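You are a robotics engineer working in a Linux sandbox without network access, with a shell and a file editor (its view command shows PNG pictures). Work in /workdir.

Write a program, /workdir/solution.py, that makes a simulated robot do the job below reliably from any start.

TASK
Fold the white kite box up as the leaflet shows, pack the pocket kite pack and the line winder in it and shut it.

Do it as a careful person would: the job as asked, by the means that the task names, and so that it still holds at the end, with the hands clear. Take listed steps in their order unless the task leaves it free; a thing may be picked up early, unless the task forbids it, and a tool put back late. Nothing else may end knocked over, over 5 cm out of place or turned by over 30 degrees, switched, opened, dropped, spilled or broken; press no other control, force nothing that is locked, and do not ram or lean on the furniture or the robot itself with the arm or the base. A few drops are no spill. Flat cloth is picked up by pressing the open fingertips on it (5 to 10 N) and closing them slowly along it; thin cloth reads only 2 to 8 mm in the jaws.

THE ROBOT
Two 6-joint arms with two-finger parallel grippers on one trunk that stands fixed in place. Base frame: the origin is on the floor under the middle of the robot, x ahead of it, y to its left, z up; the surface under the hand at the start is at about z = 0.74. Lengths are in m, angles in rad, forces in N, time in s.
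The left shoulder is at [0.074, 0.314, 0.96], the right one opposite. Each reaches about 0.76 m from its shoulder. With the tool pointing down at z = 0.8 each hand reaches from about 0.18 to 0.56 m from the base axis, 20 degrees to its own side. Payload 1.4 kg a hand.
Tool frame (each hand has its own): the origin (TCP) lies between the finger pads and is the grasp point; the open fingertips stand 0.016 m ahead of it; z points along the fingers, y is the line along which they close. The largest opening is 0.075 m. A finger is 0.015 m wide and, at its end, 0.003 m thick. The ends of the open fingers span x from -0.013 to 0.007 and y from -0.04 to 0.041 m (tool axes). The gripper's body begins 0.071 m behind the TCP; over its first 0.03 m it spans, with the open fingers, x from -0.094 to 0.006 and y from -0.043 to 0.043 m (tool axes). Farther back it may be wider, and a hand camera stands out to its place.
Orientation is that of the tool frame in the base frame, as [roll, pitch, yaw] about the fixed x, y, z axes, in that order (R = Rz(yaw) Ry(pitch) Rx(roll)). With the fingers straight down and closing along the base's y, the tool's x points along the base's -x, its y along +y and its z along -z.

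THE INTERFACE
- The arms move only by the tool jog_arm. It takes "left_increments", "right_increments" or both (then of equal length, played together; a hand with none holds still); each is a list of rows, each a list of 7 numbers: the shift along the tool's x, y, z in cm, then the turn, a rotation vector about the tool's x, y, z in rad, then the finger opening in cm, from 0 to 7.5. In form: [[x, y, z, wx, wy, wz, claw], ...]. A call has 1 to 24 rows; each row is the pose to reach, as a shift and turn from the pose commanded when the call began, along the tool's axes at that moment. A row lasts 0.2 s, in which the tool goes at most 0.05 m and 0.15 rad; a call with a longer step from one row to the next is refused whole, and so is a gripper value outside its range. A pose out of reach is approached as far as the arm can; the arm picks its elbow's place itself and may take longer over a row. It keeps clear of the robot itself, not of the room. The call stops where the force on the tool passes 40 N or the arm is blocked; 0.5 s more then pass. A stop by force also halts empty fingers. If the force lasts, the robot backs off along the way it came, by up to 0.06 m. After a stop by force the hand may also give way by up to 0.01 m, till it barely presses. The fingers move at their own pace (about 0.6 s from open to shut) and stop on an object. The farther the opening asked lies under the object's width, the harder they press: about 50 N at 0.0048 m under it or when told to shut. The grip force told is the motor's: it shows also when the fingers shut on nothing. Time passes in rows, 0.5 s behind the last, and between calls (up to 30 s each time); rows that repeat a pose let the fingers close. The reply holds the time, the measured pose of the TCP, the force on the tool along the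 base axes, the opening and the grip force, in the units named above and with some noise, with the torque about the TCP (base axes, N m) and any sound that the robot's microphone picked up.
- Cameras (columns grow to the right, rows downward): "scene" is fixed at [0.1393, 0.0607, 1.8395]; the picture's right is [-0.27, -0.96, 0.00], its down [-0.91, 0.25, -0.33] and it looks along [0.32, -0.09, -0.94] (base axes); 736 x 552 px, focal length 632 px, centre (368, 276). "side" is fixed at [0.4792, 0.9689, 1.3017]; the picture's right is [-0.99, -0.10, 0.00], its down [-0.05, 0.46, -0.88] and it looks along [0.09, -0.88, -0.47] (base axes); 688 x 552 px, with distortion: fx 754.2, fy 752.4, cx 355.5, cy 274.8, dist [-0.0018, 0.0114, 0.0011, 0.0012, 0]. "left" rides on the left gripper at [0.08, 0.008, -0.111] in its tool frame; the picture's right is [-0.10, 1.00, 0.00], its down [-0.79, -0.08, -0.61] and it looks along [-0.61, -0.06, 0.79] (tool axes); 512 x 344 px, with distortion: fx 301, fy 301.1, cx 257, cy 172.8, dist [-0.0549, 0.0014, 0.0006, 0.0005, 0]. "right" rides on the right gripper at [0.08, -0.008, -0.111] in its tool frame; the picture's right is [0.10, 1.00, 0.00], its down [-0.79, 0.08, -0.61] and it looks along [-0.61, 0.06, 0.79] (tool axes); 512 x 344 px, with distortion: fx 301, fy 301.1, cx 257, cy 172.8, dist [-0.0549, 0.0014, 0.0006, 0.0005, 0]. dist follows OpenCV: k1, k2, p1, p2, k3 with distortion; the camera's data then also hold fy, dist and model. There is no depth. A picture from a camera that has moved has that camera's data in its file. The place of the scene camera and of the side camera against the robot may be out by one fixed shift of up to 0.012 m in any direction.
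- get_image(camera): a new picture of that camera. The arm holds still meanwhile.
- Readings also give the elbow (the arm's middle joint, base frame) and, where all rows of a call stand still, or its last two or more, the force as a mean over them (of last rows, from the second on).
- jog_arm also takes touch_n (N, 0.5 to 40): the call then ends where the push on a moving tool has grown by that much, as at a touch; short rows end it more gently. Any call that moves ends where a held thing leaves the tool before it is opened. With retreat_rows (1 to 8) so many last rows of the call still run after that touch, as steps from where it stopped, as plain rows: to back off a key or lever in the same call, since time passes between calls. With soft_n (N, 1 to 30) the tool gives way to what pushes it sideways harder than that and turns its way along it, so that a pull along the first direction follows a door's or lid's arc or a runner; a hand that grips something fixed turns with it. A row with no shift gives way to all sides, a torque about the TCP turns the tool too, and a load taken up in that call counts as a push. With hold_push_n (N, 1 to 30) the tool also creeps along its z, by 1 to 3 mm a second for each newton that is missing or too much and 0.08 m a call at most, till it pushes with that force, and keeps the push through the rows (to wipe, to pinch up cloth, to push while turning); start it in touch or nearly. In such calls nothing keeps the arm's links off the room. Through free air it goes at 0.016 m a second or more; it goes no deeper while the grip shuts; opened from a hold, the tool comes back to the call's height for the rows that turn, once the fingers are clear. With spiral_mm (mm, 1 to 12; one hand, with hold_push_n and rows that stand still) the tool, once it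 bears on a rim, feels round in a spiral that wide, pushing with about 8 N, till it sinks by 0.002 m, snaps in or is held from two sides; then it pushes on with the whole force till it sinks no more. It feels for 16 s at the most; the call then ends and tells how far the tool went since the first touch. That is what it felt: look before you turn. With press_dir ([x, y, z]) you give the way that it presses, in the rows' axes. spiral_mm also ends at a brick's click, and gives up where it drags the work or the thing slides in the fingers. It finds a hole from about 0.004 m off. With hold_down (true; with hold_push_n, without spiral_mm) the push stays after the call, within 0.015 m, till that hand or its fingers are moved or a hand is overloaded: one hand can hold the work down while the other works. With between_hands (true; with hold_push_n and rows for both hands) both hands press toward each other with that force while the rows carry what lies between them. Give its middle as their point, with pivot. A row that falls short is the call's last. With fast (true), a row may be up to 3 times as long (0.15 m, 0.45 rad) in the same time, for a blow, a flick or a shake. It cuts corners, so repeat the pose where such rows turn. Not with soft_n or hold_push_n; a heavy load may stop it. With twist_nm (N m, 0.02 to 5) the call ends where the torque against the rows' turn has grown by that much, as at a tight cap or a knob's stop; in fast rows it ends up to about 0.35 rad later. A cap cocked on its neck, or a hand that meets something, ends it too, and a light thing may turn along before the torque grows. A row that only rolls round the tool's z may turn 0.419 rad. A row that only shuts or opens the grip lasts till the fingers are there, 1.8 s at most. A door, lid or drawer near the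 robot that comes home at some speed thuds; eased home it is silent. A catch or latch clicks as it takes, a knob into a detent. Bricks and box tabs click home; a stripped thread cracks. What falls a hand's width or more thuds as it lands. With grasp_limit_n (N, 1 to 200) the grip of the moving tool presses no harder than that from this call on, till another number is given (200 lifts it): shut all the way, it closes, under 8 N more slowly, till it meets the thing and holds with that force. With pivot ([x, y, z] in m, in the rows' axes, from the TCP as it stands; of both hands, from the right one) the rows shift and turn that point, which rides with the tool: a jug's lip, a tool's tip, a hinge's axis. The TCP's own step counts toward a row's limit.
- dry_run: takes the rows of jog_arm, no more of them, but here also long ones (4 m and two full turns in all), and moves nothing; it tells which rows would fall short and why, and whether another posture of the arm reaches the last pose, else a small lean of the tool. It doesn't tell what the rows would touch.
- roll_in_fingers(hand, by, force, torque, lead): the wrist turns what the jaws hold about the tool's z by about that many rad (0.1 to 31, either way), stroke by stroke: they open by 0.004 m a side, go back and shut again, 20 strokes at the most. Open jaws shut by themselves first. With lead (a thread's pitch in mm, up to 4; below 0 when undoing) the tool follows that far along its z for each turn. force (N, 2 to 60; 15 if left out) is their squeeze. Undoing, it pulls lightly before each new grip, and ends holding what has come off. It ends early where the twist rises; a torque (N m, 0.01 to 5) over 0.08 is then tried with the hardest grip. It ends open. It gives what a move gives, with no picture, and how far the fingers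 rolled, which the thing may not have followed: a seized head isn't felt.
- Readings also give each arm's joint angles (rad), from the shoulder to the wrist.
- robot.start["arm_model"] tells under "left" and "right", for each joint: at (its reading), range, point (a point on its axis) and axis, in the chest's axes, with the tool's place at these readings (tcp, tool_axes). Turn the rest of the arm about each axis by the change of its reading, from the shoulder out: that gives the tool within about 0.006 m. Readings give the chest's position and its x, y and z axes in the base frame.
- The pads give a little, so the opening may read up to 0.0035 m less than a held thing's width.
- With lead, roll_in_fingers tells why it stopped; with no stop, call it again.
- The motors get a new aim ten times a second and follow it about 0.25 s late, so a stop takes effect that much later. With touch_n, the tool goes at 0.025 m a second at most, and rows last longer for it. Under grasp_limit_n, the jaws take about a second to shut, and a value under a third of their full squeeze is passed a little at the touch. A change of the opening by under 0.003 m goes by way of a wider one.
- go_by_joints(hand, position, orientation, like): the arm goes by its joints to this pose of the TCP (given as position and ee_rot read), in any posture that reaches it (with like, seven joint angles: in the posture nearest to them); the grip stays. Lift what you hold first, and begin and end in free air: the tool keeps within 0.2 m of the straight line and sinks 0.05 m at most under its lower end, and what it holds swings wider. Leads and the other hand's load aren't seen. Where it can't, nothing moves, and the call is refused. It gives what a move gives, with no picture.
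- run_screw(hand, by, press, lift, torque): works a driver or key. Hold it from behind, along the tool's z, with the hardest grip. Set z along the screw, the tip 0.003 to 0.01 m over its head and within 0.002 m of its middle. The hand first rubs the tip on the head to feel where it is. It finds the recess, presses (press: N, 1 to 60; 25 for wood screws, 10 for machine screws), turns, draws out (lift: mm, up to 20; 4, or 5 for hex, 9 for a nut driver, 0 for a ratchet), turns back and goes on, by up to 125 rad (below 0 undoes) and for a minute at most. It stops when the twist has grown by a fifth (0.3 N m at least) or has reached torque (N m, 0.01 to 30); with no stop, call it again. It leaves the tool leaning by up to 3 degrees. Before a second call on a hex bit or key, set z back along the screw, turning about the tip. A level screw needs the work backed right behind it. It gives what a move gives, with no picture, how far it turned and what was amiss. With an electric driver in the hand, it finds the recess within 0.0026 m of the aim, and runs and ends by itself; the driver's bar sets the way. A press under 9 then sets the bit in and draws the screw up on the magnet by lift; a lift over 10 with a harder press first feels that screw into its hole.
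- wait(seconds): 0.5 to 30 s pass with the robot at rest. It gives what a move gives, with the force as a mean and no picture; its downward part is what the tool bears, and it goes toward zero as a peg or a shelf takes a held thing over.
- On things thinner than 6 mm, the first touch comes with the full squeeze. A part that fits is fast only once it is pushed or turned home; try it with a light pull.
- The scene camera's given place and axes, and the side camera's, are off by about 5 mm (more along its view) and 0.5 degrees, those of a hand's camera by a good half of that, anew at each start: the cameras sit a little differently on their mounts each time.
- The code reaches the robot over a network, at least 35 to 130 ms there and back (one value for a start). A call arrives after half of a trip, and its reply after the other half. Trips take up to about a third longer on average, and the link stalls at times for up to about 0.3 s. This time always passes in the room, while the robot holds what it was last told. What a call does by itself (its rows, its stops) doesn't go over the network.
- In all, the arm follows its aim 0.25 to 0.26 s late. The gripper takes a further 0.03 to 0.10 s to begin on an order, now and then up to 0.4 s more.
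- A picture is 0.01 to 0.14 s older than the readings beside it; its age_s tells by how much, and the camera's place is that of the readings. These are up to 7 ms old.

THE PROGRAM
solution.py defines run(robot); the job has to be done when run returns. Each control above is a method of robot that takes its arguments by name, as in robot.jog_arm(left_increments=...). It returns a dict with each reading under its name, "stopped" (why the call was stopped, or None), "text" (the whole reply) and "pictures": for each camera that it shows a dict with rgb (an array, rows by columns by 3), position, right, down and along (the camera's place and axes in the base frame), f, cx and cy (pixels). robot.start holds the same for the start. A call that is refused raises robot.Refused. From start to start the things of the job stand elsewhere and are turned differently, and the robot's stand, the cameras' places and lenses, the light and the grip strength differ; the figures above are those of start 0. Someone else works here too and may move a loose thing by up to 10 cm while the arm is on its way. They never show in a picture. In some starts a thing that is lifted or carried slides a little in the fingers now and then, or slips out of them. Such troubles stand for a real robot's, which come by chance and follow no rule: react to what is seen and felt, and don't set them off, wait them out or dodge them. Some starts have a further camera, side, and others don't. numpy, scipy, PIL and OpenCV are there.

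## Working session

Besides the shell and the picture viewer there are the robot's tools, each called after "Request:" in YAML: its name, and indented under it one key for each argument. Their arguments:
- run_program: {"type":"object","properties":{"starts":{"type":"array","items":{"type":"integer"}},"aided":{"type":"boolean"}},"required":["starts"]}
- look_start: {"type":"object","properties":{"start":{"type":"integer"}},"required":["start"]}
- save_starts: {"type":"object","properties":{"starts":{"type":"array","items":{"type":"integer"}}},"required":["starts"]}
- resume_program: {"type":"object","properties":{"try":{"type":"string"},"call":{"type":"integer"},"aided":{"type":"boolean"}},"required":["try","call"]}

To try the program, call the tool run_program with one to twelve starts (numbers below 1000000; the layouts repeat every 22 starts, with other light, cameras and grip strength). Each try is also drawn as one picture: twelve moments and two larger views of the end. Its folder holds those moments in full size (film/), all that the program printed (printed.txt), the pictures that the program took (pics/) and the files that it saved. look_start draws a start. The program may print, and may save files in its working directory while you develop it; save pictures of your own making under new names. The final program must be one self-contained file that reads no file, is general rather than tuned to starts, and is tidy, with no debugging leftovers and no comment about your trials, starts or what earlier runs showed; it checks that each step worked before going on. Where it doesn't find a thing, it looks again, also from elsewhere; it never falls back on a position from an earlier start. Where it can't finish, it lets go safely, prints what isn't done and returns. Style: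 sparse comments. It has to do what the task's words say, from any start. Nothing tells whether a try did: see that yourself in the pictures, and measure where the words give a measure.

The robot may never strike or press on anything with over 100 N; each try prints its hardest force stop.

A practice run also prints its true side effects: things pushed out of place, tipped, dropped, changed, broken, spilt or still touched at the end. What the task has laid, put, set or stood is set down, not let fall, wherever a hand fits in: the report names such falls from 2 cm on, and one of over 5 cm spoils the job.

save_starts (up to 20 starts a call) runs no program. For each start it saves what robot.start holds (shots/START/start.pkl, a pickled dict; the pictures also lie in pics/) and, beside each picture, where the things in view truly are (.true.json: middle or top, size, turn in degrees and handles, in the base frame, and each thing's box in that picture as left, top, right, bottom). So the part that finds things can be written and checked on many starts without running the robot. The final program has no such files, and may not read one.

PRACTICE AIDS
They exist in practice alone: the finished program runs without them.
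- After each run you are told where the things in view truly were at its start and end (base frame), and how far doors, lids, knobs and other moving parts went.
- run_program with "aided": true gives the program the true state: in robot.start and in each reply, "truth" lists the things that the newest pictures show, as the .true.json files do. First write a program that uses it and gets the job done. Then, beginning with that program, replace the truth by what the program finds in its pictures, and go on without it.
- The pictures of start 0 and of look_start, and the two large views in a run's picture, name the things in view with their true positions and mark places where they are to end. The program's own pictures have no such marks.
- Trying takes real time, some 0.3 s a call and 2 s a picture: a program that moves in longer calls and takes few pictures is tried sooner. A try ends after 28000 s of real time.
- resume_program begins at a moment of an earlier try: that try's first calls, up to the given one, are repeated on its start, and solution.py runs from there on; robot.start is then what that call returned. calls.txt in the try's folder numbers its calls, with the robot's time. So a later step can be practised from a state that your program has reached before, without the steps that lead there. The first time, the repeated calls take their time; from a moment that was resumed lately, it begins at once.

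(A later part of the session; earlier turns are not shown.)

Request:
run_program:
  starts: [200,201,202,203,204,205,206,207,208,209,210,211]

```text
start 200: the program ran to its end; ended at 1165 s after 564 calls; force stops 1, the hardest at 40 N; side effects: none; picture: runs/084_start200/film.png
truly, at the start (base frame, m): white kite box middle [0.501, 0.173, 0.741], turned -176.0 degrees; pocket kite pack middle [0.381, 0.382, 0.749], turned -129.0 degrees; white kite box inside top [0.502, 0.169, 0.743], turned -176.0 degrees; line winder middle [0.36, -0.264, 0.748], turned -124.0 degrees; white kite box right front ear middle [0.381, 0.249, 0.741], turned to -0.0 degrees (shut 90.0, open 0.0); white kite box tuck flap middle [0.52, -0.078, 0.741], turned to -0.0 degrees (shut 90.0, open 0.0)
truly, at the end (base frame, m): white kite box middle [0.396, -0.006, 0.741], turned -88.0 degrees; pocket kite pack middle [0.427, -0.005, 0.752], turned 92.0 degrees; white kite box inside top [0.4, -0.006, 0.743], turned -88.0 degrees; line winder middle [0.373, -0.004, 0.751], turned -89.0 degrees; white kite box right wall top middle [0.399, -0.096, 0.801], turned to 81.2 degrees (shut 90.0, open 0.0); white kite box left wall top middle [0.392, 0.084, 0.801], turned to 80.2 degrees (shut 90.0, open 0.0); white kite box right outer wall middle [0.399, -0.099, 0.771], turned to 89.6 degrees (shut 90.0, open 0.0); white kite box right front ear middle [0.366, -0.097, 0.771], turned to 89.5 degrees (shut 90.0, open 0.0); white kite box right inner wall middle [0.399, -0.092, 0.773], turned to 98.0 degrees (shut 90.0, open 0.0); white kite box right lid wing middle [0.399, -0.086, 0.777], turned to 94.4 degrees (shut 90.0, open 0.0); white kite box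 right back ear middle [0.43, -0.095, 0.769], turned to 89.5 degrees (shut 90.0, open 0.0); white kite box left outer wall middle [0.392, 0.087, 0.771], turned to 89.6 degrees (shut 90.0, open 0.0); white kite box left lid wing middle [0.393, 0.076, 0.777], turned to 89.0 degrees (shut 90.0, open 0.0); white kite box left inner wall middle [0.393, 0.08, 0.773], turned to 99.0 degrees (shut 90.0, open 0.0); white kite box left front ear middle [0.359, 0.083, 0.771], turned to 89.5 degrees (shut 90.0, open 0.0); white kite box left back ear middle [0.423, 0.085, 0.769], turned to 89.5 degrees (shut 90.0, open 0.0)
truly, parts that move: white kite box right front ear turns from 90 (shut) to 0 (open) degrees: -0 at the start, -28.1 to 149.9 on the way, 89.5 at the end; white kite box tuck flap turns from 90 (shut) to 0 (open) degrees: -0 at the start, -4 to 120.9 on the way, 88.4 at the end; white kite box front wall turns from 90 (shut) to 0 (open) degrees: 0 at the start, 0 to 148.8 on the way, 87 at the end; white kite box right outer wall turns from 90 (shut) to 0 (open) degrees: -0 at the start, -0.2 to 90.4 on the way, 89.6 at the end; white kite box right wall top turns from 90 (shut) to 0 (open) degrees: 0 at the start, -2.6 to 97.9 on the way, 81.2 at the end; white kite box back wall turns from 90 (shut) to 0 (open) degrees: -0 at the start, -0.1 to 138.5 on the way, 91.3 at the end; white kite box right inner wall turns from 90 (shut) to 0 (open) degrees: 0 at the start, -0.3 to 100.2 on the way, 98 at the end; white kite box right back ear turns from 90 (shut) to 0 (open) degrees: 0 at the start, -5.7 to 150.2 on the way, 89.5 at the end
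The box is folded, packed and shut.

start 201: the program ran to its end; ended at 1229 s after 584 calls; force stops 0; side effects: none; picture: runs/084_start201/film.png
truly, at the start (base frame, m): white kite box middle [0.471, -0.064, 0.741], turned -148.0 degrees; pocket kite pack middle [0.539, 0.297, 0.749], turned -88.0 degrees; white kite box inside top [0.473, -0.068, 0.743], turned -148.0 degrees; line winder middle [0.6, -0.403, 0.748], turned -120.0 degrees; white kite box right lid wing middle [0.476, -0.265, 0.741], turned to 0.0 degrees (shut 90.0, open 0.0); white kite box right back ear middle [0.42, -0.197, 0.741], turned to 0.0 degrees (shut 90.0, open 0.0); white kite box right inner wall middle [0.312, -0.165, 0.741], turned to 0.0 degrees (shut 90.0, open 0.0)
truly, at the end (base frame, m): white kite box middle [0.397, -0.009, 0.741], turned -91.0 degrees; pocket kite pack middle [0.428, -0.006, 0.752], turned -91.0 degrees; white kite box inside top [0.401, -0.009, 0.743], turned -91.0 degrees; line winder middle [0.374, -0.006, 0.751], turned -90.0 degrees; white kite box right wall top middle [0.396, -0.099, 0.801], turned to 80.5 degrees (shut 90.0, open 0.0); white kite box left wall top middle [0.399, 0.081, 0.801], turned to 80.5 degrees (shut 90.0, open 0.0); white kite box right outer wall middle [0.395, -0.102, 0.771], turned to 89.6 degrees (shut 90.0, open 0.0); white kite box right front ear middle [0.361, -0.098, 0.772], turned to 89.5 degrees (shut 90.0, open 0.0); white kite box right lid wing middle [0.396, -0.091, 0.777], turned to 90.7 degrees (shut 90.0, open 0.0); white kite box right inner wall middle [0.396, -0.095, 0.773], turned to 98.7 degrees (shut 90.0, open 0.0); white kite box left outer wall middle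 [0.399, 0.085, 0.771], turned to 89.6 degrees (shut 90.0, open 0.0); white kite box right back ear middle [0.426, -0.1, 0.769], turned to 89.5 degrees (shut 90.0, open 0.0); white kite box left front ear middle [0.364, 0.082, 0.772], turned to 89.5 degrees (shut 90.0, open 0.0); white kite box left inner wall middle [0.399, 0.078, 0.773], turned to 98.7 degrees (shut 90.0, open 0.0); white kite box left lid wing middle [0.399, 0.072, 0.777], turned to 93.8 degrees (shut 90.0, open 0.0); white kite box left back ear middle [0.43, 0.081, 0.769], turned to 89.5 degrees (shut 90.0, open 0.0)
truly, parts that move: white kite box right lid wing turns from 90 (shut) to 0 (open) degrees: 0 at the start, 0 to 158.1 on the way, 90.7 at the end; white kite box right back ear turns from 90 (shut) to 0 (open) degrees: 0 at the start, -5.8 to 150.3 on the way, 89.5 at the end; white kite box right inner wall turns from 90 (shut) to 0 (open) degrees: 0 at the start, -0.2 to 109.2 on the way, 98.7 at the end; white kite box left front ear turns from 90 (shut) to 0 (open) degrees: -0 at the start, -28.5 to 149.2 on the way, 89.5 at the end; white kite box left outer wall turns from 90 (shut) to 0 (open) degrees: -0 at the start, -0.2 to 90.4 on the way, 89.6 at the end; white kite box left wall top turns from 90 (shut) to 0 (open) degrees: 0 at the start, -1.2 to 98.7 on the way, 80.5 at the end; white kite box front wall turns from 90 (shut) to 0 (open) degrees: 0 at the start, 0 to 148.8 on the way, 83.4 at the end; white kite box left inner wall turns from 90 (shut) to 0 (open) degrees: 0 at the start, -0.3 to 110.5 on the way, 98.7 at the end
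The box is folded, packed and shut.

start 202: the program ran to its end; ended at 1216 s after 574 calls; force stops 0; side effects: none; picture: runs/084_start202/film.png
truly, at the start (base frame, m): white kite box middle [0.513, 0.078, 0.741], turned 20.0 degrees; pocket kite pack middle [0.412, 0.502, 0.749], turned 44.0 degrees; white kite box inside top [0.511, 0.081, 0.743], turned 20.0 degrees; line winder middle [0.557, -0.159, 0.748], turned 125.0 degrees; white kite box left lid wing middle [0.356, 0.203, 0.741], turned to 0.0 degrees (shut 90.0, open 0.0); white kite box tuck flap middle [0.426, 0.313, 0.741], turned to -0.0 degrees (shut 90.0, open 0.0); white kite box lid middle [0.454, 0.238, 0.741], turned to -0.0 degrees (shut 90.0, open 0.0); white kite box left back ear middle [0.376, 0.117, 0.741], turned to 0.0 degrees (shut 90.0, open 0.0); white kite box back wall middle [0.483, 0.159, 0.741], turned to -0.0 degrees (shut 90.0, open 0.0); white kite box right lid wing middle [0.551, 0.274, 0.741], turned to 0.0 degrees (shut 90.0, open 0.0); white kite box left outer wall middle [0.397, 0.035, 0.741], turned to -0.0 degrees (shut 90.0, open 0.0); white kite box left wall top middle [0.366, 0.024, 0.741], turned to 0.0 degrees (shut 90.0, open 0.0); white kite box left inner wall middle [0.336, 0.013, 0.741], turned to 0.0 degrees (shut 90.0, open 0.0); white kite box right back ear middle [0.591, 0.197, 0.741], turned to 0.0 degrees (shut 90.0, open 0.0); white kite box left front ear middle [0.434, -0.041, 0.741], turned to -0.0 degrees (shut 90.0, open 0.0)
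truly, at the end (base frame, m): white kite box middle [0.406, 0.0, 0.741], turned -89.0 degrees; pocket kite pack middle [0.438, 0.003, 0.752], turned -89.0 degrees; white kite box inside top [0.41, 0.0, 0.743], turned -89.0 degrees; line winder middle [0.381, 0.0, 0.751], turned -89.0 degrees; white kite box left wall top middle [0.405, 0.09, 0.801], turned to 82.3 degrees (shut 90.0, open 0.0); white kite box right wall top middle [0.408, -0.09, 0.801], turned to 81.1 degrees (shut 90.0, open 0.0); white kite box left outer wall middle [0.405, 0.093, 0.771], turned to 89.6 degrees (shut 90.0, open 0.0); white kite box right outer wall middle [0.408, -0.094, 0.771], turned to 89.6 degrees (shut 90.0, open 0.0); white kite box right front ear middle [0.373, -0.091, 0.772], turned to 89.5 degrees (shut 90.0, open 0.0); white kite box left front ear middle [0.37, 0.089, 0.772], turned to 89.5 degrees (shut 90.0, open 0.0); white kite box left inner wall middle [0.405, 0.086, 0.772], turned to 96.9 degrees (shut 90.0, open 0.0); white kite box left lid wing middle [0.405, 0.081, 0.777], turned to 92.7 degrees (shut 90.0, open 0.0); white kite box right inner wall middle [0.407, -0.087, 0.773], turned to 98.1 degrees (shut 90.0, open 0.0); white kite box right lid wing middle [0.408, -0.081, 0.777], turned to 93.5 degrees (shut 90.0, open 0.0); white kite box left back ear middle [0.436, 0.09, 0.769], turned to 89.5 degrees (shut 90.0, open 0.0); white kite box right back ear middle [0.438, -0.09, 0.769], turned to 89.5 degrees (shut 90.0, open 0.0)
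truly, parts that move: white kite box left lid wing turns from 90 (shut) to 0 (open) degrees: 0 at the start, -0.7 to 161.4 on the way, 92.7 at the end; white kite box tuck flap turns from 90 (shut) to 0 (open) degrees: -0 at the start, -4.8 to 120.7 on the way, 88.4 at the end; white kite box lid turns from 90 (shut) to 0 (open) degrees: -0 at the start, -41.5 to 91.1 on the way, 91 at the end; white kite box left back ear turns from 90 (shut) to 0 (open) degrees: 0 at the start, -1.2 to 151.5 on the way, 89.5 at the end; white kite box back wall turns from 90 (shut) to 0 (open) degrees: -0 at the start, -0 to 138.7 on the way, 91.3 at the end; white kite box right lid wing turns from 90 (shut) to 0 (open) degrees: 0 at the start, 0 to 163.3 on the way, 93.5 at the end; white kite box left outer wall turns from 90 (shut) to 0 (open) degrees: -0 at the start, -0.2 to 90.4 on the way, 89.6 at the end; white kite box left wall top turns from 90 (shut) to 0 (open) degrees: 0 at the start, -1 to 98.8 on the way, 82.3 at the end
The box is folded, packed and shut.

start 203: the program ran to its end; ended at 1212 s after 579 calls; force stops 0; side effects: none; picture: runs/084_start203/film.png
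truly, at the start (base frame, m): white kite box middle [0.469, -0.062, 0.741], turned 14.0 degrees; pocket kite pack middle [0.368, 0.363, 0.749], turned -12.0 degrees; white kite box inside top [0.468, -0.059, 0.743], turned 14.0 degrees; line winder middle [0.439, -0.333, 0.748], turned -47.0 degrees; white kite box tuck flap middle [0.407, 0.181, 0.741], turned to -0.0 degrees (shut 90.0, open 0.0); white kite box left front ear middle [0.378, -0.173, 0.741], turned to -0.0 degrees (shut 90.0, open 0.0)
truly, at the end (base frame, m): white kite box middle [0.4, -0.003, 0.741], turned -89.0 degrees; pocket kite pack middle [0.431, -0.001, 0.752], turned -89.0 degrees; white kite box inside top [0.404, -0.003, 0.743], turned -89.0 degrees; line winder middle [0.376, -0.003, 0.751], turned 91.0 degrees; white kite box right wall top middle [0.401, -0.093, 0.801], turned to 80.5 degrees (shut 90.0, open 0.0); white kite box left wall top middle [0.399, 0.088, 0.801], turned to 80.3 degrees (shut 90.0, open 0.0); white kite box right outer wall middle [0.401, -0.096, 0.771], turned to 89.6 degrees (shut 90.0, open 0.0); white kite box left outer wall middle [0.399, 0.091, 0.771], turned to 89.6 degrees (shut 90.0, open 0.0); white kite box right front ear middle [0.366, -0.093, 0.772], turned to 89.5 degrees (shut 90.0, open 0.0); white kite box right inner wall middle [0.401, -0.089, 0.773], turned to 98.7 degrees (shut 90.0, open 0.0); white kite box right lid wing middle [0.401, -0.083, 0.777], turned to 93.5 degrees (shut 90.0, open 0.0); white kite box left front ear middle [0.364, 0.087, 0.772], turned to 89.5 degrees (shut 90.0, open 0.0); white kite box left lid wing middle [0.399, 0.079, 0.777], turned to 89.9 degrees (shut 90.0, open 0.0); white kite box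 left inner wall middle [0.399, 0.084, 0.773], turned to 98.9 degrees (shut 90.0, open 0.0); white kite box right back ear middle [0.431, -0.092, 0.769], turned to 89.5 degrees (shut 90.0, open 0.0); white kite box left back ear middle [0.43, 0.088, 0.769], turned to 89.5 degrees (shut 90.0, open 0.0)
truly, parts that move: white kite box tuck flap turns from 90 (shut) to 0 (open) degrees: -0 at the start, -4.6 to 120.9 on the way, 88.4 at the end; white kite box left front ear turns from 90 (shut) to 0 (open) degrees: -0 at the start, -28.9 to 151.6 on the way, 89.5 at the end; white kite box lid turns from 90 (shut) to 0 (open) degrees: -0 at the start, -40.3 to 91.1 on the way, 91.1 at the end; white kite box right lid wing turns from 90 (shut) to 0 (open) degrees: 0 at the start, -0.1 to 162.8 on the way, 93.5 at the end; white kite box left lid wing turns from 90 (shut) to 0 (open) degrees: 0 at the start, 0 to 156.4 on the way, 89.9 at the end; white kite box back wall turns from 90 (shut) to 0 (open) degrees: -0 at the start, -0.3 to 138.4 on the way, 91.3 at the end; white kite box right back ear turns from 90 (shut) to 0 (open) degrees: 0 at the start, -5.6 to 150.7 on the way, 89.5 at the end; white kite box left back ear turns from 90 (shut) to 0 (open) degrees: 0 at the start, -5.6 to 151.5 on the way, 89.5 at the end
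The box is folded, packed and shut.

start 204: the program ran to its end; ended at 1232 s after 601 calls; force stops 0; side effects: none; picture: runs/084_start204/film.png
truly, at the start (base frame, m): white kite box middle [0.448, -0.01, 0.741], turned -98.0 degrees; pocket kite pack middle [0.464, 0.352, 0.749], turned 8.0 degrees; white kite box inside top [0.452, -0.01, 0.743], turned -98.0 degrees; line winder middle [0.512, -0.401, 0.748], turned -127.0 degrees; white kite box left front ear middle [0.38, 0.116, 0.741], turned to -0.0 degrees (shut 90.0, open 0.0); white kite box front wall middle [0.363, 0.002, 0.741], turned to 0.0 degrees (shut 90.0, open 0.0); white kite box left outer wall middle [0.465, 0.112, 0.741], turned to -0.0 degrees (shut 90.0, open 0.0); white kite box left wall top middle [0.47, 0.144, 0.741], turned to 0.0 degrees (shut 90.0, open 0.0); white kite box left inner wall middle [0.475, 0.176, 0.741], turned to 0.0 degrees (shut 90.0, open 0.0); white kite box left back ear middle [0.548, 0.092, 0.741], turned to 0.0 degrees (shut 90.0, open 0.0); white kite box right front ear middle [0.348, -0.111, 0.741], turned to -0.0 degrees (shut 90.0, open 0.0); white kite box back wall middle [0.533, -0.022, 0.741], turned to -0.0 degrees (shut 90.0, open 0.0); white kite box right outer wall middle [0.43, -0.132, 0.741], turned to -0.0 degrees (shut 90.0, open 0.0); white kite box right inner wall middle [0.421, -0.196, 0.741], turned to 0.0 degrees (shut 90.0, open 0.0); white kite box right wall top middle [0.426, -0.164, 0.741], turned to 0.0 degrees (shut 90.0, open 0.0); white kite box left lid wing middle [0.632, 0.068, 0.741], turned to 0.0 degrees (shut 90.0, open 0.0)
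truly, at the end (base frame, m): white kite box middle [0.395, -0.001, 0.741], turned -89.0 degrees; pocket kite pack middle [0.427, 0.001, 0.752], turned -89.0 degrees; white kite box inside top [0.399, -0.001, 0.743], turned -89.0 degrees; line winder middle [0.371, -0.002, 0.751], turned -90.0 degrees; white kite box right wall top middle [0.396, -0.092, 0.801], turned to 80.6 degrees (shut 90.0, open 0.0); white kite box left wall top middle [0.394, 0.089, 0.801], turned to 81.0 degrees (shut 90.0, open 0.0); white kite box right outer wall middle [0.396, -0.095, 0.771], turned to 89.6 degrees (shut 90.0, open 0.0); white kite box right front ear middle [0.361, -0.092, 0.772], turned to 89.5 degrees (shut 90.0, open 0.0); white kite box right inner wall middle [0.396, -0.088, 0.773], turned to 98.6 degrees (shut 90.0, open 0.0); white kite box right lid wing middle [0.396, -0.082, 0.777], turned to 94.1 degrees (shut 90.0, open 0.0); white kite box right back ear middle [0.427, -0.091, 0.769], turned to 89.5 degrees (shut 90.0, open 0.0); white kite box left outer wall middle [0.394, 0.092, 0.771], turned to 89.6 degrees (shut 90.0, open 0.0); white kite box left front ear middle [0.359, 0.088, 0.772], turned to 89.5 degrees (shut 90.0, open 0.0); white kite box left lid wing middle [0.395, 0.08, 0.777], turned to 91.1 degrees (shut 90.0, open 0.0); white kite box left inner wall middle [0.394, 0.085, 0.773], turned to 98.2 degrees (shut 90.0, open 0.0); white kite box left back ear middle [0.425, 0.089, 0.769], turned to 89.5 degrees (shut 90.0, open 0.0)
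truly, parts that move: white kite box left front ear turns from 90 (shut) to 0 (open) degrees: -0 at the start, -28 to 149.8 on the way, 89.5 at the end; white kite box front wall turns from 90 (shut) to 0 (open) degrees: 0 at the start, 0 to 148.7 on the way, 83.5 at the end; white kite box left outer wall turns from 90 (shut) to 0 (open) degrees: -0 at the start, -0.2 to 90.4 on the way, 89.6 at the end; white kite box left wall top turns from 90 (shut) to 0 (open) degrees: 0 at the start, -1.6 to 98.3 on the way, 81 at the end; white kite box left inner wall turns from 90 (shut) to 0 (open) degrees: 0 at the start, -0.3 to 107.1 on the way, 98.2 at the end; white kite box left back ear turns from 90 (shut) to 0 (open) degrees: 0 at the start, -1.3 to 147.9 on the way, 89.5 at the end; white kite box right front ear turns from 90 (shut) to 0 (open) degrees: -0 at the start, -28 to 149.2 on the way, 89.5 at the end; white kite box back wall turns from 90 (shut) to 0 (open) degrees: -0 at the start, -0 to 138.9 on the way, 91.3 at the end
The box is folded, packed and shut.

start 205: the program ran to its end; ended at 1234 s after 603 calls; force stops 0; side effects: none; picture: runs/084_start205/film.png
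truly, at the start (base frame, m): white kite box middle [0.418, 0.08, 0.741], turned -43.0 degrees; pocket kite pack middle [0.583, 0.446, 0.749], turned 68.0 degrees; white kite box inside top [0.421, 0.083, 0.743], turned -43.0 degrees; line winder middle [0.431, -0.178, 0.748], turned -129.0 degrees; white kite box left inner wall middle [0.281, 0.208, 0.741], turned to 0.0 degrees (shut 90.0, open 0.0); white kite box left wall top middle [0.304, 0.186, 0.741], turned to -0.0 degrees (shut 90.0, open 0.0); white kite box left lid wing middle [0.459, 0.276, 0.741], turned to 0.0 degrees (shut 90.0, open 0.0); white kite box left back ear middle [0.392, 0.22, 0.741], turned to 0.0 degrees (shut 90.0, open 0.0); white kite box right front ear middle [0.445, -0.06, 0.741], turned to -0.0 degrees (shut 90.0, open 0.0); white kite box left outer wall middle [0.328, 0.164, 0.741], turned to -0.0 degrees (shut 90.0, open 0.0)
truly, at the end (base frame, m): white kite box middle [0.405, 0.005, 0.741], turned -88.0 degrees; pocket kite pack middle [0.436, 0.007, 0.752], turned -88.0 degrees; white kite box inside top [0.409, 0.005, 0.743], turned -88.0 degrees; line winder middle [0.38, 0.006, 0.751], turned -90.0 degrees; white kite box left wall top middle [0.402, 0.095, 0.801], turned to 80.6 degrees (shut 90.0, open 0.0); white kite box right wall top middle [0.408, -0.085, 0.801], turned to 81.5 degrees (shut 90.0, open 0.0); white kite box left outer wall middle [0.402, 0.098, 0.771], turned to 89.6 degrees (shut 90.0, open 0.0); white kite box left front ear middle [0.367, 0.094, 0.772], turned to 89.5 degrees (shut 90.0, open 0.0); white kite box left lid wing middle [0.402, 0.087, 0.777], turned to 89.4 degrees (shut 90.0, open 0.0); white kite box left inner wall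 middle [0.402, 0.091, 0.773], turned to 98.6 degrees (shut 90.0, open 0.0); white kite box right outer wall middle [0.408, -0.089, 0.771], turned to 89.6 degrees (shut 90.0, open 0.0); white kite box right front ear middle [0.373, -0.086, 0.772], turned to 89.5 degrees (shut 90.0, open 0.0); white kite box left back ear middle [0.433, 0.096, 0.769], turned to 89.5 degrees (shut 90.0, open 0.0); white kite box right inner wall middle [0.408, -0.082, 0.773], turned to 97.7 degrees (shut 90.0, open 0.0); white kite box right lid wing middle [0.408, -0.075, 0.777], turned to 94.7 degrees (shut 90.0, open 0.0); white kite box right back ear middle [0.439, -0.084, 0.769], turned to 89.5 degrees (shut 90.0, open 0.0)
truly, parts that move: white kite box left inner wall turns from 90 (shut) to 0 (open) degrees: 0 at the start, -0.2 to 109.6 on the way, 98.6 at the end; white kite box left wall top turns from 90 (shut) to 0 (open) degrees: -0 at the start, -1.2 to 98.1 on the way, 80.6 at the end; white kite box left lid wing turns from 90 (shut) to 0 (open) degrees: 0 at the start, -0.5 to 156.6 on the way, 89.4 at the end; white kite box left back ear turns from 90 (shut) to 0 (open) degrees: 0 at the start, -1.3 to 148.3 on the way, 89.5 at the end; white kite box right front ear turns from 90 (shut) to 0 (open) degrees: -0 at the start, -31.4 to 151.7 on the way, 89.5 at the end; white kite box left outer wall turns from 90 (shut) to 0 (open) degrees: -0 at the start, -0.2 to 90.4 on the way, 89.6 at the end; white kite box lid turns from 90 (shut) to 0 (open) degrees: -0 at the start, -39.9 to 91.2 on the way, 91.1 at the end; white kite box back wall turns from 90 (shut) to 0 (open) degrees: -0 at the start, -0 to 138.6 on the way, 91.3 at the end
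The box is folded, packed and shut.

start 206: the program ran to its end; ended at 1158 s after 552 calls; force stops 0; side effects: none; picture: runs/084_start206/film.png
truly, at the start (base frame, m): white kite box middle [0.46, -0.092, 0.741], turned -180.0 degrees; pocket kite pack middle [0.373, 0.3, 0.749], turned 114.0 degrees; white kite box inside top [0.46, -0.096, 0.743], turned -180.0 degrees; line winder middle [0.396, -0.495, 0.748], turned -19.0 degrees; white kite box right lid wing middle [0.358, -0.264, 0.741], turned to 0.0 degrees (shut 90.0, open 0.0); white kite box right back ear middle [0.346, -0.178, 0.741], turned to 0.0 degrees (shut 90.0, open 0.0); white kite box right front ear middle [0.345, -0.008, 0.741], turned to -0.0 degrees (shut 90.0, open 0.0); white kite box right inner wall middle [0.272, -0.094, 0.741], turned to -0.0 degrees (shut 90.0, open 0.0); white kite box right wall top middle [0.304, -0.093, 0.741], turned to -0.0 degrees (shut 90.0, open 0.0); white kite box right outer wall middle [0.337, -0.093, 0.741], turned to -0.0 degrees (shut 90.0, open 0.0); white kite box lid middle [0.461, -0.263, 0.741], turned to -0.0 degrees (shut 90.0, open 0.0); white kite box back wall middle [0.461, -0.178, 0.741], turned to -0.0 degrees (shut 90.0, open 0.0); white kite box tuck flap middle [0.462, -0.343, 0.741], turned to -0.0 degrees (shut 90.0, open 0.0); white kite box front wall middle [0.459, -0.006, 0.741], turned to 0.0 degrees (shut 90.0, open 0.0); white kite box left lid wing middle [0.565, -0.263, 0.741], turned to 0.0 degrees (shut 90.0, open 0.0); white kite box left back ear middle [0.576, -0.176, 0.741], turned to 0.0 degrees (shut 90.0, open 0.0)
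truly, at the end (base frame, m): white kite box middle [0.402, -0.002, 0.741], turned -90.0 degrees; pocket kite pack middle [0.433, -0.001, 0.752], turned -90.0 degrees; white kite box inside top [0.406, -0.002, 0.743], turned -90.0 degrees; line winder middle [0.378, 0.005, 0.751], turned 90.0 degrees; white kite box left wall top middle [0.402, 0.089, 0.801], turned to 80.9 degrees (shut 90.0, open 0.0); white kite box right wall top middle [0.402, -0.092, 0.801], turned to 81.8 degrees (shut 90.0, open 0.0); white kite box left outer wall middle [0.402, 0.092, 0.771], turned to 89.6 degrees (shut 90.0, open 0.0); white kite box right outer wall middle [0.402, -0.095, 0.771], turned to 89.6 degrees (shut 90.0, open 0.0); white kite box right front ear middle [0.368, -0.092, 0.772], turned to 89.5 degrees (shut 90.0, open 0.0); white kite box left front ear middle [0.368, 0.089, 0.772], turned to 89.5 degrees (shut 90.0, open 0.0); white kite box right lid wing middle [0.402, -0.084, 0.777], turned to 89.8 degrees (shut 90.0, open 0.0); white kite box left inner wall middle [0.402, 0.085, 0.773], turned to 98.3 degrees (shut 90.0, open 0.0); white kite box left lid wing middle [0.402, 0.08, 0.777], turned to 92.5 degrees (shut 90.0, open 0.0); white kite box right inner wall middle [0.402, -0.088, 0.772], turned to 97.4 degrees (shut 90.0, open 0.0); white kite box left back ear middle [0.433, 0.089, 0.769], turned to 89.5 degrees (shut 90.0, open 0.0); white kite box right back ear middle [0.433, -0.092, 0.769], turned to 89.5 degrees (shut 90.0, open 0.0)
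truly, parts that move: white kite box right lid wing turns from 90 (shut) to 0 (open) degrees: 0 at the start, 0 to 156.3 on the way, 89.8 at the end; white kite box right back ear turns from 90 (shut) to 0 (open) degrees: 0 at the start, -6.1 to 147.7 on the way, 89.5 at the end; white kite box right front ear turns from 90 (shut) to 0 (open) degrees: -0 at the start, -29.6 to 150.3 on the way, 89.5 at the end; white kite box right inner wall turns from 90 (shut) to 0 (open) degrees: -0 at the start, -0.1 to 107.7 on the way, 97.4 at the end; white kite box right wall top turns from 90 (shut) to 0 (open) degrees: -0 at the start, -1.2 to 98.3 on the way, 81.8 at the end; white kite box right outer wall turns from 90 (shut) to 0 (open) degrees: -0 at the start, -0.2 to 90.3 on the way, 89.6 at the end; white kite box lid turns from 90 (shut) to 0 (open) degrees: -0 at the start, -39.7 to 91.1 on the way, 91.1 at the end; white kite box back wall turns from 90 (shut) to 0 (open) degrees: -0 at the start, -0.1 to 138.7 on the way, 91.3 at the end
The box is folded, packed and shut.

start 207: the program ran to its end; ended at 1170 s after 543 calls; force stops 0; side effects: none; picture: runs/084_start207/film.png
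truly, at the start (base frame, m): white kite box middle [0.503, 0.064, 0.741], turned 177.0 degrees; pocket kite pack middle [0.536, 0.404, 0.749], turned -58.0 degrees; white kite box inside top [0.503, 0.06, 0.743], turned 177.0 degrees; line winder middle [0.378, -0.269, 0.748], turned -20.0 degrees; white kite box right inner wall middle [0.315, 0.073, 0.741], turned to 0.0 degrees (shut 90.0, open 0.0); white kite box right front ear middle [0.393, 0.154, 0.741], turned to -0.0 degrees (shut 90.0, open 0.0); white kite box right wall top middle [0.348, 0.071, 0.741], turned to 0.0 degrees (shut 90.0, open 0.0); white kite box right outer wall middle [0.38, 0.07, 0.741], turned to -0.0 degrees (shut 90.0, open 0.0); white kite box right lid wing middle [0.392, -0.102, 0.741], turned to 0.0 degrees (shut 90.0, open 0.0); white kite box right back ear middle [0.385, -0.015, 0.741], turned to 0.0 degrees (shut 90.0, open 0.0); white kite box front wall middle [0.507, 0.15, 0.741], turned to 0.0 degrees (shut 90.0, open 0.0); white kite box lid middle [0.495, -0.106, 0.741], turned to -0.0 degrees (shut 90.0, open 0.0); white kite box back wall middle [0.499, -0.022, 0.741], turned to -0.0 degrees (shut 90.0, open 0.0); white kite box tuck flap middle [0.492, -0.187, 0.741], turned to -0.0 degrees (shut 90.0, open 0.0); white kite box left front ear middle [0.622, 0.143, 0.741], turned to -0.0 degrees (shut 90.0, open 0.0); white kite box left lid wing middle [0.599, -0.112, 0.741], turned to 0.0 degrees (shut 90.0, open 0.0)
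truly, at the end (base frame, m): white kite box middle [0.394, -0.004, 0.741], turned -90.0 degrees; pocket kite pack middle [0.425, -0.005, 0.752], turned -90.0 degrees; white kite box inside top [0.398, -0.004, 0.743], turned -90.0 degrees; line winder middle [0.369, 0.0, 0.751], turned 90.0 degrees; white kite box left wall top middle [0.393, 0.087, 0.801], turned to 81.2 degrees (shut 90.0, open 0.0); white kite box right wall top middle [0.394, -0.094, 0.801], turned to 81.0 degrees (shut 90.0, open 0.0); white kite box right outer wall middle [0.394, -0.097, 0.771], turned to 89.6 degrees (shut 90.0, open 0.0); white kite box left outer wall middle [0.393, 0.09, 0.771], turned to 89.6 degrees (shut 90.0, open 0.0); white kite box right front ear middle [0.359, -0.094, 0.772], turned to 89.5 degrees (shut 90.0, open 0.0); white kite box left front ear middle [0.358, 0.086, 0.772], turned to 89.5 degrees (shut 90.0, open 0.0); white kite box right lid wing middle [0.394, -0.085, 0.777], turned to 91.5 degrees (shut 90.0, open 0.0); white kite box left inner wall middle [0.393, 0.083, 0.773], turned to 98.0 degrees (shut 90.0, open 0.0); white kite box right inner wall middle [0.394, -0.09, 0.773], turned to 98.2 degrees (shut 90.0, open 0.0); white kite box left lid wing middle [0.394, 0.077, 0.777], turned to 94.4 degrees (shut 90.0, open 0.0); white kite box left back ear middle [0.424, 0.087, 0.769], turned to 89.5 degrees (shut 90.0, open 0.0); white kite box right back ear middle [0.425, -0.094, 0.769], turned to 89.5 degrees (shut 90.0, open 0.0)
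truly, parts that move: white kite box right inner wall turns from 90 (shut) to 0 (open) degrees: 0 at the start, -0.5 to 110.5 on the way, 98.2 at the end; white kite box right front ear turns from 90 (shut) to 0 (open) degrees: -0 at the start, -28.8 to 149.8 on the way, 89.5 at the end; white kite box right wall top turns from 90 (shut) to 0 (open) degrees: 0 at the start, -1.8 to 97.4 on the way, 81 at the end; white kite box right outer wall turns from 90 (shut) to 0 (open) degrees: -0 at the start, -0.2 to 90.4 on the way, 89.6 at the end; white kite box right lid wing turns from 90 (shut) to 0 (open) degrees: 0 at the start, 0 to 160 on the way, 91.5 at the end; white kite box right back ear turns from 90 (shut) to 0 (open) degrees: 0 at the start, -6.2 to 151.2 on the way, 89.5 at the end; white kite box front wall turns from 90 (shut) to 0 (open) degrees: 0 at the start, 0 to 148.9 on the way, 83.5 at the end; white kite box lid turns from 90 (shut) to 0 (open) degrees: -0 at the start, -39.8 to 91.1 on the way, 91 at the end
The box is folded, packed and shut.

start 208: the program ran to its end; ended at 1220 s after 595 calls; force stops 0; side effects: none; picture: runs/084_start208/film.png
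truly, at the start (base frame, m): white kite box middle [0.371, 0.007, 0.741], turned -63.0 degrees; pocket kite pack middle [0.413, 0.308, 0.749], turned 164.0 degrees; white kite box inside top [0.374, 0.008, 0.743], turned -63.0 degrees; line winder middle [0.348, -0.284, 0.748], turned 105.0 degrees; white kite box left back ear middle [0.393, 0.148, 0.741], turned to 0.0 degrees (shut 90.0, open 0.0); white kite box left wall top middle [0.299, 0.145, 0.741], turned to 0.0 degrees (shut 90.0, open 0.0); white kite box left inner wall middle [0.284, 0.174, 0.741], turned to 0.0 degrees (shut 90.0, open 0.0); white kite box left outer wall middle [0.314, 0.116, 0.741], turned to -0.0 degrees (shut 90.0, open 0.0); white kite box left lid wing middle [0.475, 0.177, 0.741], turned to 0.0 degrees (shut 90.0, open 0.0); white kite box left front ear middle [0.243, 0.07, 0.741], turned to -0.0 degrees (shut 90.0, open 0.0); white kite box front wall middle [0.295, -0.033, 0.741], turned to 0.0 degrees (shut 90.0, open 0.0); white kite box back wall middle [0.447, 0.046, 0.741], turned to -0.0 degrees (shut 90.0, open 0.0); white kite box right front ear middle [0.349, -0.134, 0.741], turned to -0.0 degrees (shut 90.0, open 0.0); white kite box lid middle [0.522, 0.085, 0.741], turned to -0.0 degrees (shut 90.0, open 0.0); white kite box right outer wall middle [0.427, -0.103, 0.741], turned to -0.0 degrees (shut 90.0, open 0.0); white kite box right wall top middle [0.443, -0.132, 0.741], turned to 0.0 degrees (shut 90.0, open 0.0)
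truly, at the end (base frame, m): white kite box middle [0.399, 0.007, 0.741], turned -88.0 degrees; pocket kite pack middle [0.43, 0.009, 0.752], turned 92.0 degrees; white kite box inside top [0.403, 0.007, 0.743], turned -88.0 degrees; line winder middle [0.378, 0.007, 0.751], turned -90.0 degrees; white kite box left wall top middle [0.396, 0.097, 0.801], turned to 80.5 degrees (shut 90.0, open 0.0); white kite box right wall top middle [0.401, -0.083, 0.801], turned to 81.2 degrees (shut 90.0, open 0.0); white kite box left outer wall middle [0.396, 0.101, 0.771], turned to 89.6 degrees (shut 90.0, open 0.0); white kite box left front ear middle [0.362, 0.096, 0.772], turned to 89.5 degrees (shut 90.0, open 0.0); white kite box left lid wing middle [0.397, 0.089, 0.777], turned to 91.2 degrees (shut 90.0, open 0.0); white kite box left inner wall middle [0.397, 0.094, 0.773], turned to 98.7 degrees (shut 90.0, open 0.0); white kite box right outer wall middle [0.402, -0.086, 0.771], turned to 89.6 degrees (shut 90.0, open 0.0); white kite box right front ear middle [0.367, -0.084, 0.772], turned to 89.5 degrees (shut 90.0, open 0.0); white kite box left back ear middle [0.427, 0.098, 0.769], turned to 89.5 degrees (shut 90.0, open 0.0); white kite box right inner wall middle [0.401, -0.079, 0.773], turned to 98.0 degrees (shut 90.0, open 0.0); white kite box right lid wing middle [0.402, -0.073, 0.777], turned to 93.4 degrees (shut 90.0, open 0.0); white kite box right back ear middle [0.432, -0.082, 0.769], turned to 89.5 degrees (shut 90.0, open 0.0)
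truly, parts that move: white kite box left back ear turns from 90 (shut) to 0 (open) degrees: 0 at the start, -5.9 to 150.1 on the way, 89.5 at the end; white kite box left wall top turns from 90 (shut) to 0 (open) degrees: 0 at the start, -1.1 to 98.6 on the way, 80.5 at the end; white kite box left inner wall turns from 90 (shut) to 0 (open) degrees: 0 at the start, -0.3 to 109.6 on the way, 98.7 at the end; white kite box left outer wall turns from 90 (shut) to 0 (open) degrees: -0 at the start, -0.2 to 90.5 on the way, 89.6 at the end; white kite box left lid wing turns from 90 (shut) to 0 (open) degrees: 0 at the start, 0 to 159.2 on the way, 91.2 at the end; white kite box left front ear turns from 90 (shut) to 0 (open) degrees: -0 at the start, -32.1 to 151.1 on the way, 89.5 at the end; white kite box front wall turns from 90 (shut) to 0 (open) degrees: 0 at the start, 0 to 149.7 on the way, 83.5 at the end; white kite box back wall turns from 90 (shut) to 0 (open) degrees: -0 at the start, -0.1 to 138.6 on the way, 91.3 at the end
The box is folded, packed and shut.

start 209: the program ran to its end; ended at 1181 s after 568 calls; force stops 0; side effects: none; picture: runs/084_start209/film.png
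truly, at the start (base frame, m): white kite box middle [0.427, 0.127, 0.741], turned -88.0 degrees; pocket kite pack middle [0.482, 0.465, 0.749], turned -140.0 degrees; white kite box inside top [0.431, 0.127, 0.743], turned -88.0 degrees; line winder middle [0.51, -0.203, 0.748], turned 90.0 degrees; white kite box left inner wall middle [0.419, 0.315, 0.741], turned to 0.0 degrees (shut 90.0, open 0.0); white kite box left front ear middle [0.338, 0.238, 0.741], turned to -0.0 degrees (shut 90.0, open 0.0); white kite box left wall top middle [0.421, 0.282, 0.741], turned to 0.0 degrees (shut 90.0, open 0.0); white kite box left outer wall middle [0.422, 0.249, 0.741], turned to -0.0 degrees (shut 90.0, open 0.0); white kite box right inner wall middle [0.435, -0.061, 0.741], turned to 0.0 degrees (shut 90.0, open 0.0); white kite box right wall top middle [0.434, -0.029, 0.741], turned to 0.0 degrees (shut 90.0, open 0.0)
truly, at the end (base frame, m): white kite box middle [0.417, 0.0, 0.741], turned -90.0 degrees; pocket kite pack middle [0.448, 0.0, 0.752], turned 90.0 degrees; white kite box inside top [0.421, 0.0, 0.743], turned -90.0 degrees; line winder middle [0.393, 0.005, 0.751], turned -90.0 degrees; white kite box right wall top middle [0.417, -0.09, 0.801], turned to 81.2 degrees (shut 90.0, open 0.0); white kite box left wall top middle [0.417, 0.091, 0.801], turned to 81.7 degrees (shut 90.0, open 0.0); white kite box right outer wall middle [0.417, -0.093, 0.771], turned to 89.6 degrees (shut 90.0, open 0.0); white kite box right front ear middle [0.382, -0.09, 0.772], turned to 89.5 degrees (shut 90.0, open 0.0); white kite box left outer wall middle [0.417, 0.094, 0.771], turned to 89.6 degrees (shut 90.0, open 0.0); white kite box left front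 ear middle [0.382, 0.091, 0.772], turned to 89.5 degrees (shut 90.0, open 0.0); white kite box right lid wing middle [0.417, -0.081, 0.777], turned to 91.7 degrees (shut 90.0, open 0.0); white kite box right inner wall middle [0.417, -0.086, 0.773], turned to 98.0 degrees (shut 90.0, open 0.0); white kite box left lid wing middle [0.417, 0.082, 0.777], turned to 90.4 degrees (shut 90.0, open 0.0); white kite box left inner wall middle [0.417, 0.087, 0.772], turned to 97.5 degrees (shut 90.0, open 0.0); white kite box right back ear middle [0.448, -0.09, 0.769], turned to 89.5 degrees (shut 90.0, open 0.0); white kite box left back ear middle [0.448, 0.091, 0.769], turned to 89.5 degrees (shut 90.0, open 0.0)
truly, parts that move: white kite box left inner wall turns from 90 (shut) to 0 (open) degrees: 0 at the start, -0.1 to 108.9 on the way, 97.5 at the end; white kite box left front ear turns from 90 (shut) to 0 (open) degrees: -0 at the start, -29.4 to 150.9 on the way, 89.5 at the end; white kite box left wall top turns from 90 (shut) to 0 (open) degrees: 0 at the start, -1.5 to 98.2 on the way, 81.7 at the end; white kite box left outer wall turns from 90 (shut) to 0 (open) degrees: -0 at the start, -0.2 to 90.4 on the way, 89.6 at the end; white kite box right inner wall turns from 90 (shut) to 0 (open) degrees: 0 at the start, -2.2 to 109.6 on the way, 98 at the end; white kite box right wall top turns from 90 (shut) to 0 (open) degrees: 0 at the start, -1.7 to 99 on the way, 81.2 at the end; white kite box left back ear turns from 90 (shut) to 0 (open) degrees: 0 at the start, -1.3 to 149.8 on the way, 89.5 at the end; white kite box back wall turns from 90 (shut) to 0 (open) degrees: -0 at the start, -0 to 138.7 on the way, 91.3 at the end
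The box is folded, packed and shut.

start 210: the program ran to its end; ended at 1219 s after 563 calls; force stops 0; side effects: none; picture: runs/084_start210/film.png
truly, at the start (base frame, m): white kite box middle [0.419, 0.295, 0.741], turned -152.0 degrees; pocket kite pack middle [0.415, 0.524, 0.749], turned 44.0 degrees; white kite box inside top [0.421, 0.291, 0.743], turned -152.0 degrees; line winder middle [0.345, -0.173, 0.748], turned 155.0 degrees; white kite box right lid wing middle [0.409, 0.095, 0.741], turned to 0.0 degrees (shut 90.0, open 0.0); white kite box right back ear middle [0.358, 0.166, 0.741], turned to 0.0 degrees (shut 90.0, open 0.0); white kite box right inner wall middle [0.253, 0.206, 0.741], turned to 0.0 degrees (shut 90.0, open 0.0); white kite box right wall top middle [0.282, 0.221, 0.741], turned to 0.0 degrees (shut 90.0, open 0.0); white kite box right outer wall middle [0.311, 0.236, 0.741], turned to -0.0 degrees (shut 90.0, open 0.0); white kite box lid middle [0.5, 0.145, 0.741], turned to -0.0 degrees (shut 90.0, open 0.0); white kite box tuck flap middle [0.538, 0.074, 0.741], turned to -0.0 degrees (shut 90.0, open 0.0); white kite box back wall middle [0.46, 0.219, 0.741], turned to -0.0 degrees (shut 90.0, open 0.0); white kite box right front ear middle [0.278, 0.315, 0.741], turned to -0.0 degrees (shut 90.0, open 0.0); white kite box front wall middle [0.378, 0.37, 0.741], turned to 0.0 degrees (shut 90.0, open 0.0); white kite box left lid wing middle [0.591, 0.193, 0.741], turned to 0.0 degrees (shut 90.0, open 0.0); white kite box left front ear middle [0.48, 0.424, 0.741], turned to -0.0 degrees (shut 90.0, open 0.0)
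truly, at the end (base frame, m): white kite box middle [0.401, -0.01, 0.741], turned -89.0 degrees; pocket kite pack middle [0.432, -0.005, 0.752], turned -89.0 degrees; white kite box inside top [0.405, -0.01, 0.743], turned -89.0 degrees; line winder middle [0.375, -0.006, 0.751], turned -92.0 degrees; white kite box right wall top middle [0.403, -0.1, 0.801], turned to 81.3 degrees (shut 90.0, open 0.0); white kite box left wall top middle [0.399, 0.08, 0.801], turned to 81.2 degrees (shut 90.0, open 0.0); white kite box right outer wall middle [0.403, -0.104, 0.771], turned to 89.6 degrees (shut 90.0, open 0.0); white kite box right front ear middle [0.368, -0.101, 0.772], turned to 89.5 degrees (shut 90.0, open 0.0); white kite box right inner wall middle [0.403, -0.096, 0.773], turned to 98.0 degrees (shut 90.0, open 0.0); white kite box right lid wing middle [0.404, -0.09, 0.777], turned to 94.7 degrees (shut 90.0, open 0.0); white kite box right back ear middle [0.434, -0.1, 0.769], turned to 89.5 degrees (shut 90.0, open 0.0); white kite box left outer wall middle [0.399, 0.083, 0.771], turned to 89.6 degrees (shut 90.0, open 0.0); white kite box left front ear middle [0.365, 0.079, 0.772], turned to 89.5 degrees (shut 90.0, open 0.0); white kite box left lid wing middle [0.401, 0.072, 0.777], turned to 91.0 degrees (shut 90.0, open 0.0); white kite box left inner wall middle [0.399, 0.076, 0.773], turned to 98.1 degrees (shut 90.0, open 0.0); white kite box left back ear middle [0.431, 0.081, 0.769], turned to 89.5 degrees (shut 90.0, open 0.0)
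truly, parts that move: white kite box right lid wing turns from 90 (shut) to 0 (open) degrees: 0 at the start, 0 to 164.8 on the way, 94.7 at the end; white kite box right back ear turns from 90 (shut) to 0 (open) degrees: 0 at the start, -6 to 154.3 on the way, 89.5 at the end; white kite box right inner wall turns from 90 (shut) to 0 (open) degrees: 0 at the start, -3.4 to 99.2 on the way, 98 at the end; white kite box right wall top turns from 90 (shut) to 0 (open) degrees: 0 at the start, -3.2 to 98.7 on the way, 81.3 at the end; white kite box right outer wall turns from 90 (shut) to 0 (open) degrees: -0 at the start, -0.3 to 90.8 on the way, 89.6 at the end; white kite box lid turns from 90 (shut) to 0 (open) degrees: -0 at the start, -45.5 to 91.8 on the way, 91.7 at the end; white kite box tuck flap turns from 90 (shut) to 0 (open) degrees: -0 at the start, -5 to 122.9 on the way, 87.6 at the end; white kite box back wall turns from 90 (shut) to 0 (open) degrees: -0 at the start, -0.1 to 138.7 on the way, 90.6 at the end
The box is folded, packed and shut.

start 211: the program ran to its end; ended at 1163 s after 564 calls; force stops 0; side effects: none; picture: runs/084_start211/film.png
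truly, at the start (base frame, m): white kite box middle [0.485, 0.025, 0.741], turned 130.0 degrees; pocket kite pack middle [0.427, 0.367, 0.749], turned -148.0 degrees; white kite box inside top [0.482, 0.022, 0.743], turned 130.0 degrees; line winder middle [0.558, -0.254, 0.748], turned 64.0 degrees; white kite box right inner wall middle [0.363, 0.168, 0.741], turned to 0.0 degrees (shut 90.0, open 0.0); white kite box right wall top middle [0.384, 0.143, 0.741], turned to 0.0 degrees (shut 90.0, open 0.0); white kite box right outer wall middle [0.406, 0.118, 0.741], turned to -0.0 degrees (shut 90.0, open 0.0); white kite box right front ear middle [0.475, 0.167, 0.741], turned to -0.0 degrees (shut 90.0, open 0.0); white kite box right back ear middle [0.346, 0.057, 0.741], turned to 0.0 degrees (shut 90.0, open 0.0); white kite box right lid wing middle [0.288, -0.008, 0.741], turned to 0.0 degrees (shut 90.0, open 0.0); white kite box front wall middle [0.551, 0.08, 0.741], turned to 0.0 degrees (shut 90.0, open 0.0); white kite box back wall middle [0.42, -0.031, 0.741], turned to -0.0 degrees (shut 90.0, open 0.0); white kite box lid middle [0.356, -0.086, 0.741], turned to -0.0 degrees (shut 90.0, open 0.0); white kite box tuck flap middle [0.294, -0.138, 0.741], turned to -0.0 degrees (shut 90.0, open 0.0); white kite box left lid wing middle [0.422, -0.165, 0.741], turned to 0.0 degrees (shut 90.0, open 0.0); white kite box left outer wall middle [0.565, -0.069, 0.741], turned to -0.0 degrees (shut 90.0, open 0.0)
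truly, at the end (base frame, m): white kite box middle [0.405, 0.008, 0.741], turned -88.0 degrees; pocket kite pack middle [0.436, 0.011, 0.752], turned 92.0 degrees; white kite box inside top [0.409, 0.008, 0.743], turned -88.0 degrees; line winder middle [0.379, 0.009, 0.751], turned 92.0 degrees; white kite box left wall top middle [0.402, 0.098, 0.801], turned to 80.5 degrees (shut 90.0, open 0.0); white kite box right wall top middle [0.407, -0.082, 0.801], turned to 80.8 degrees (shut 90.0, open 0.0); white kite box left outer wall middle [0.402, 0.102, 0.771], turned to 89.6 degrees (shut 90.0, open 0.0); white kite box left front ear middle [0.367, 0.097, 0.772], turned to 89.5 degrees (shut 90.0, open 0.0); white kite box left lid wing middle [0.403, 0.09, 0.777], turned to 89.0 degrees (shut 90.0, open 0.0); white kite box left inner wall middle [0.402, 0.095, 0.773], turned to 98.8 degrees (shut 90.0, open 0.0); white kite box right outer wall middle [0.407, -0.085, 0.771], turned to 89.6 degrees (shut 90.0, open 0.0); white kite box right front ear middle [0.372, -0.083, 0.772], turned to 89.5 degrees (shut 90.0, open 0.0); white kite box left back ear middle [0.433, 0.099, 0.769], turned to 89.5 degrees (shut 90.0, open 0.0); white kite box right inner wall middle [0.407, -0.078, 0.773], turned to 98.4 degrees (shut 90.0, open 0.0); white kite box right lid wing middle [0.407, -0.073, 0.777], turned to 92.7 degrees (shut 90.0, open 0.0); white kite box right back ear middle [0.438, -0.081, 0.769], turned to 89.5 degrees (shut 90.0, open 0.0)
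truly, parts that move: white kite box right inner wall turns from 90 (shut) to 0 (open) degrees: 0 at the start, -0.7 to 108.9 on the way, 98.4 at the end; white kite box right wall top turns from 90 (shut) to 0 (open) degrees: 0 at the start, -1.8 to 98.3 on the way, 80.8 at the end; white kite box right outer wall turns from 90 (shut) to 0 (open) degrees: -0 at the start, -0.2 to 90.4 on the way, 89.6 at the end; white kite box right front ear turns from 90 (shut) to 0 (open) degrees: -0 at the start, -27.9 to 149.2 on the way, 89.5 at the end; white kite box right back ear turns from 90 (shut) to 0 (open) degrees: 0 at the start, -5.6 to 149.9 on the way, 89.5 at the end; white kite box right lid wing turns from 90 (shut) to 0 (open) degrees: 0 at the start, 0 to 162.3 on the way, 92.7 at the end; white kite box front wall turns from 90 (shut) to 0 (open) degrees: 0 at the start, 0 to 148.7 on the way, 83.4 at the end; white kite box back wall turns from 90 (shut) to 0 (open) degrees: -0 at the start, -0 to 138.4 on the way, 91.3 at the end
The box is folded, packed and shut.
```

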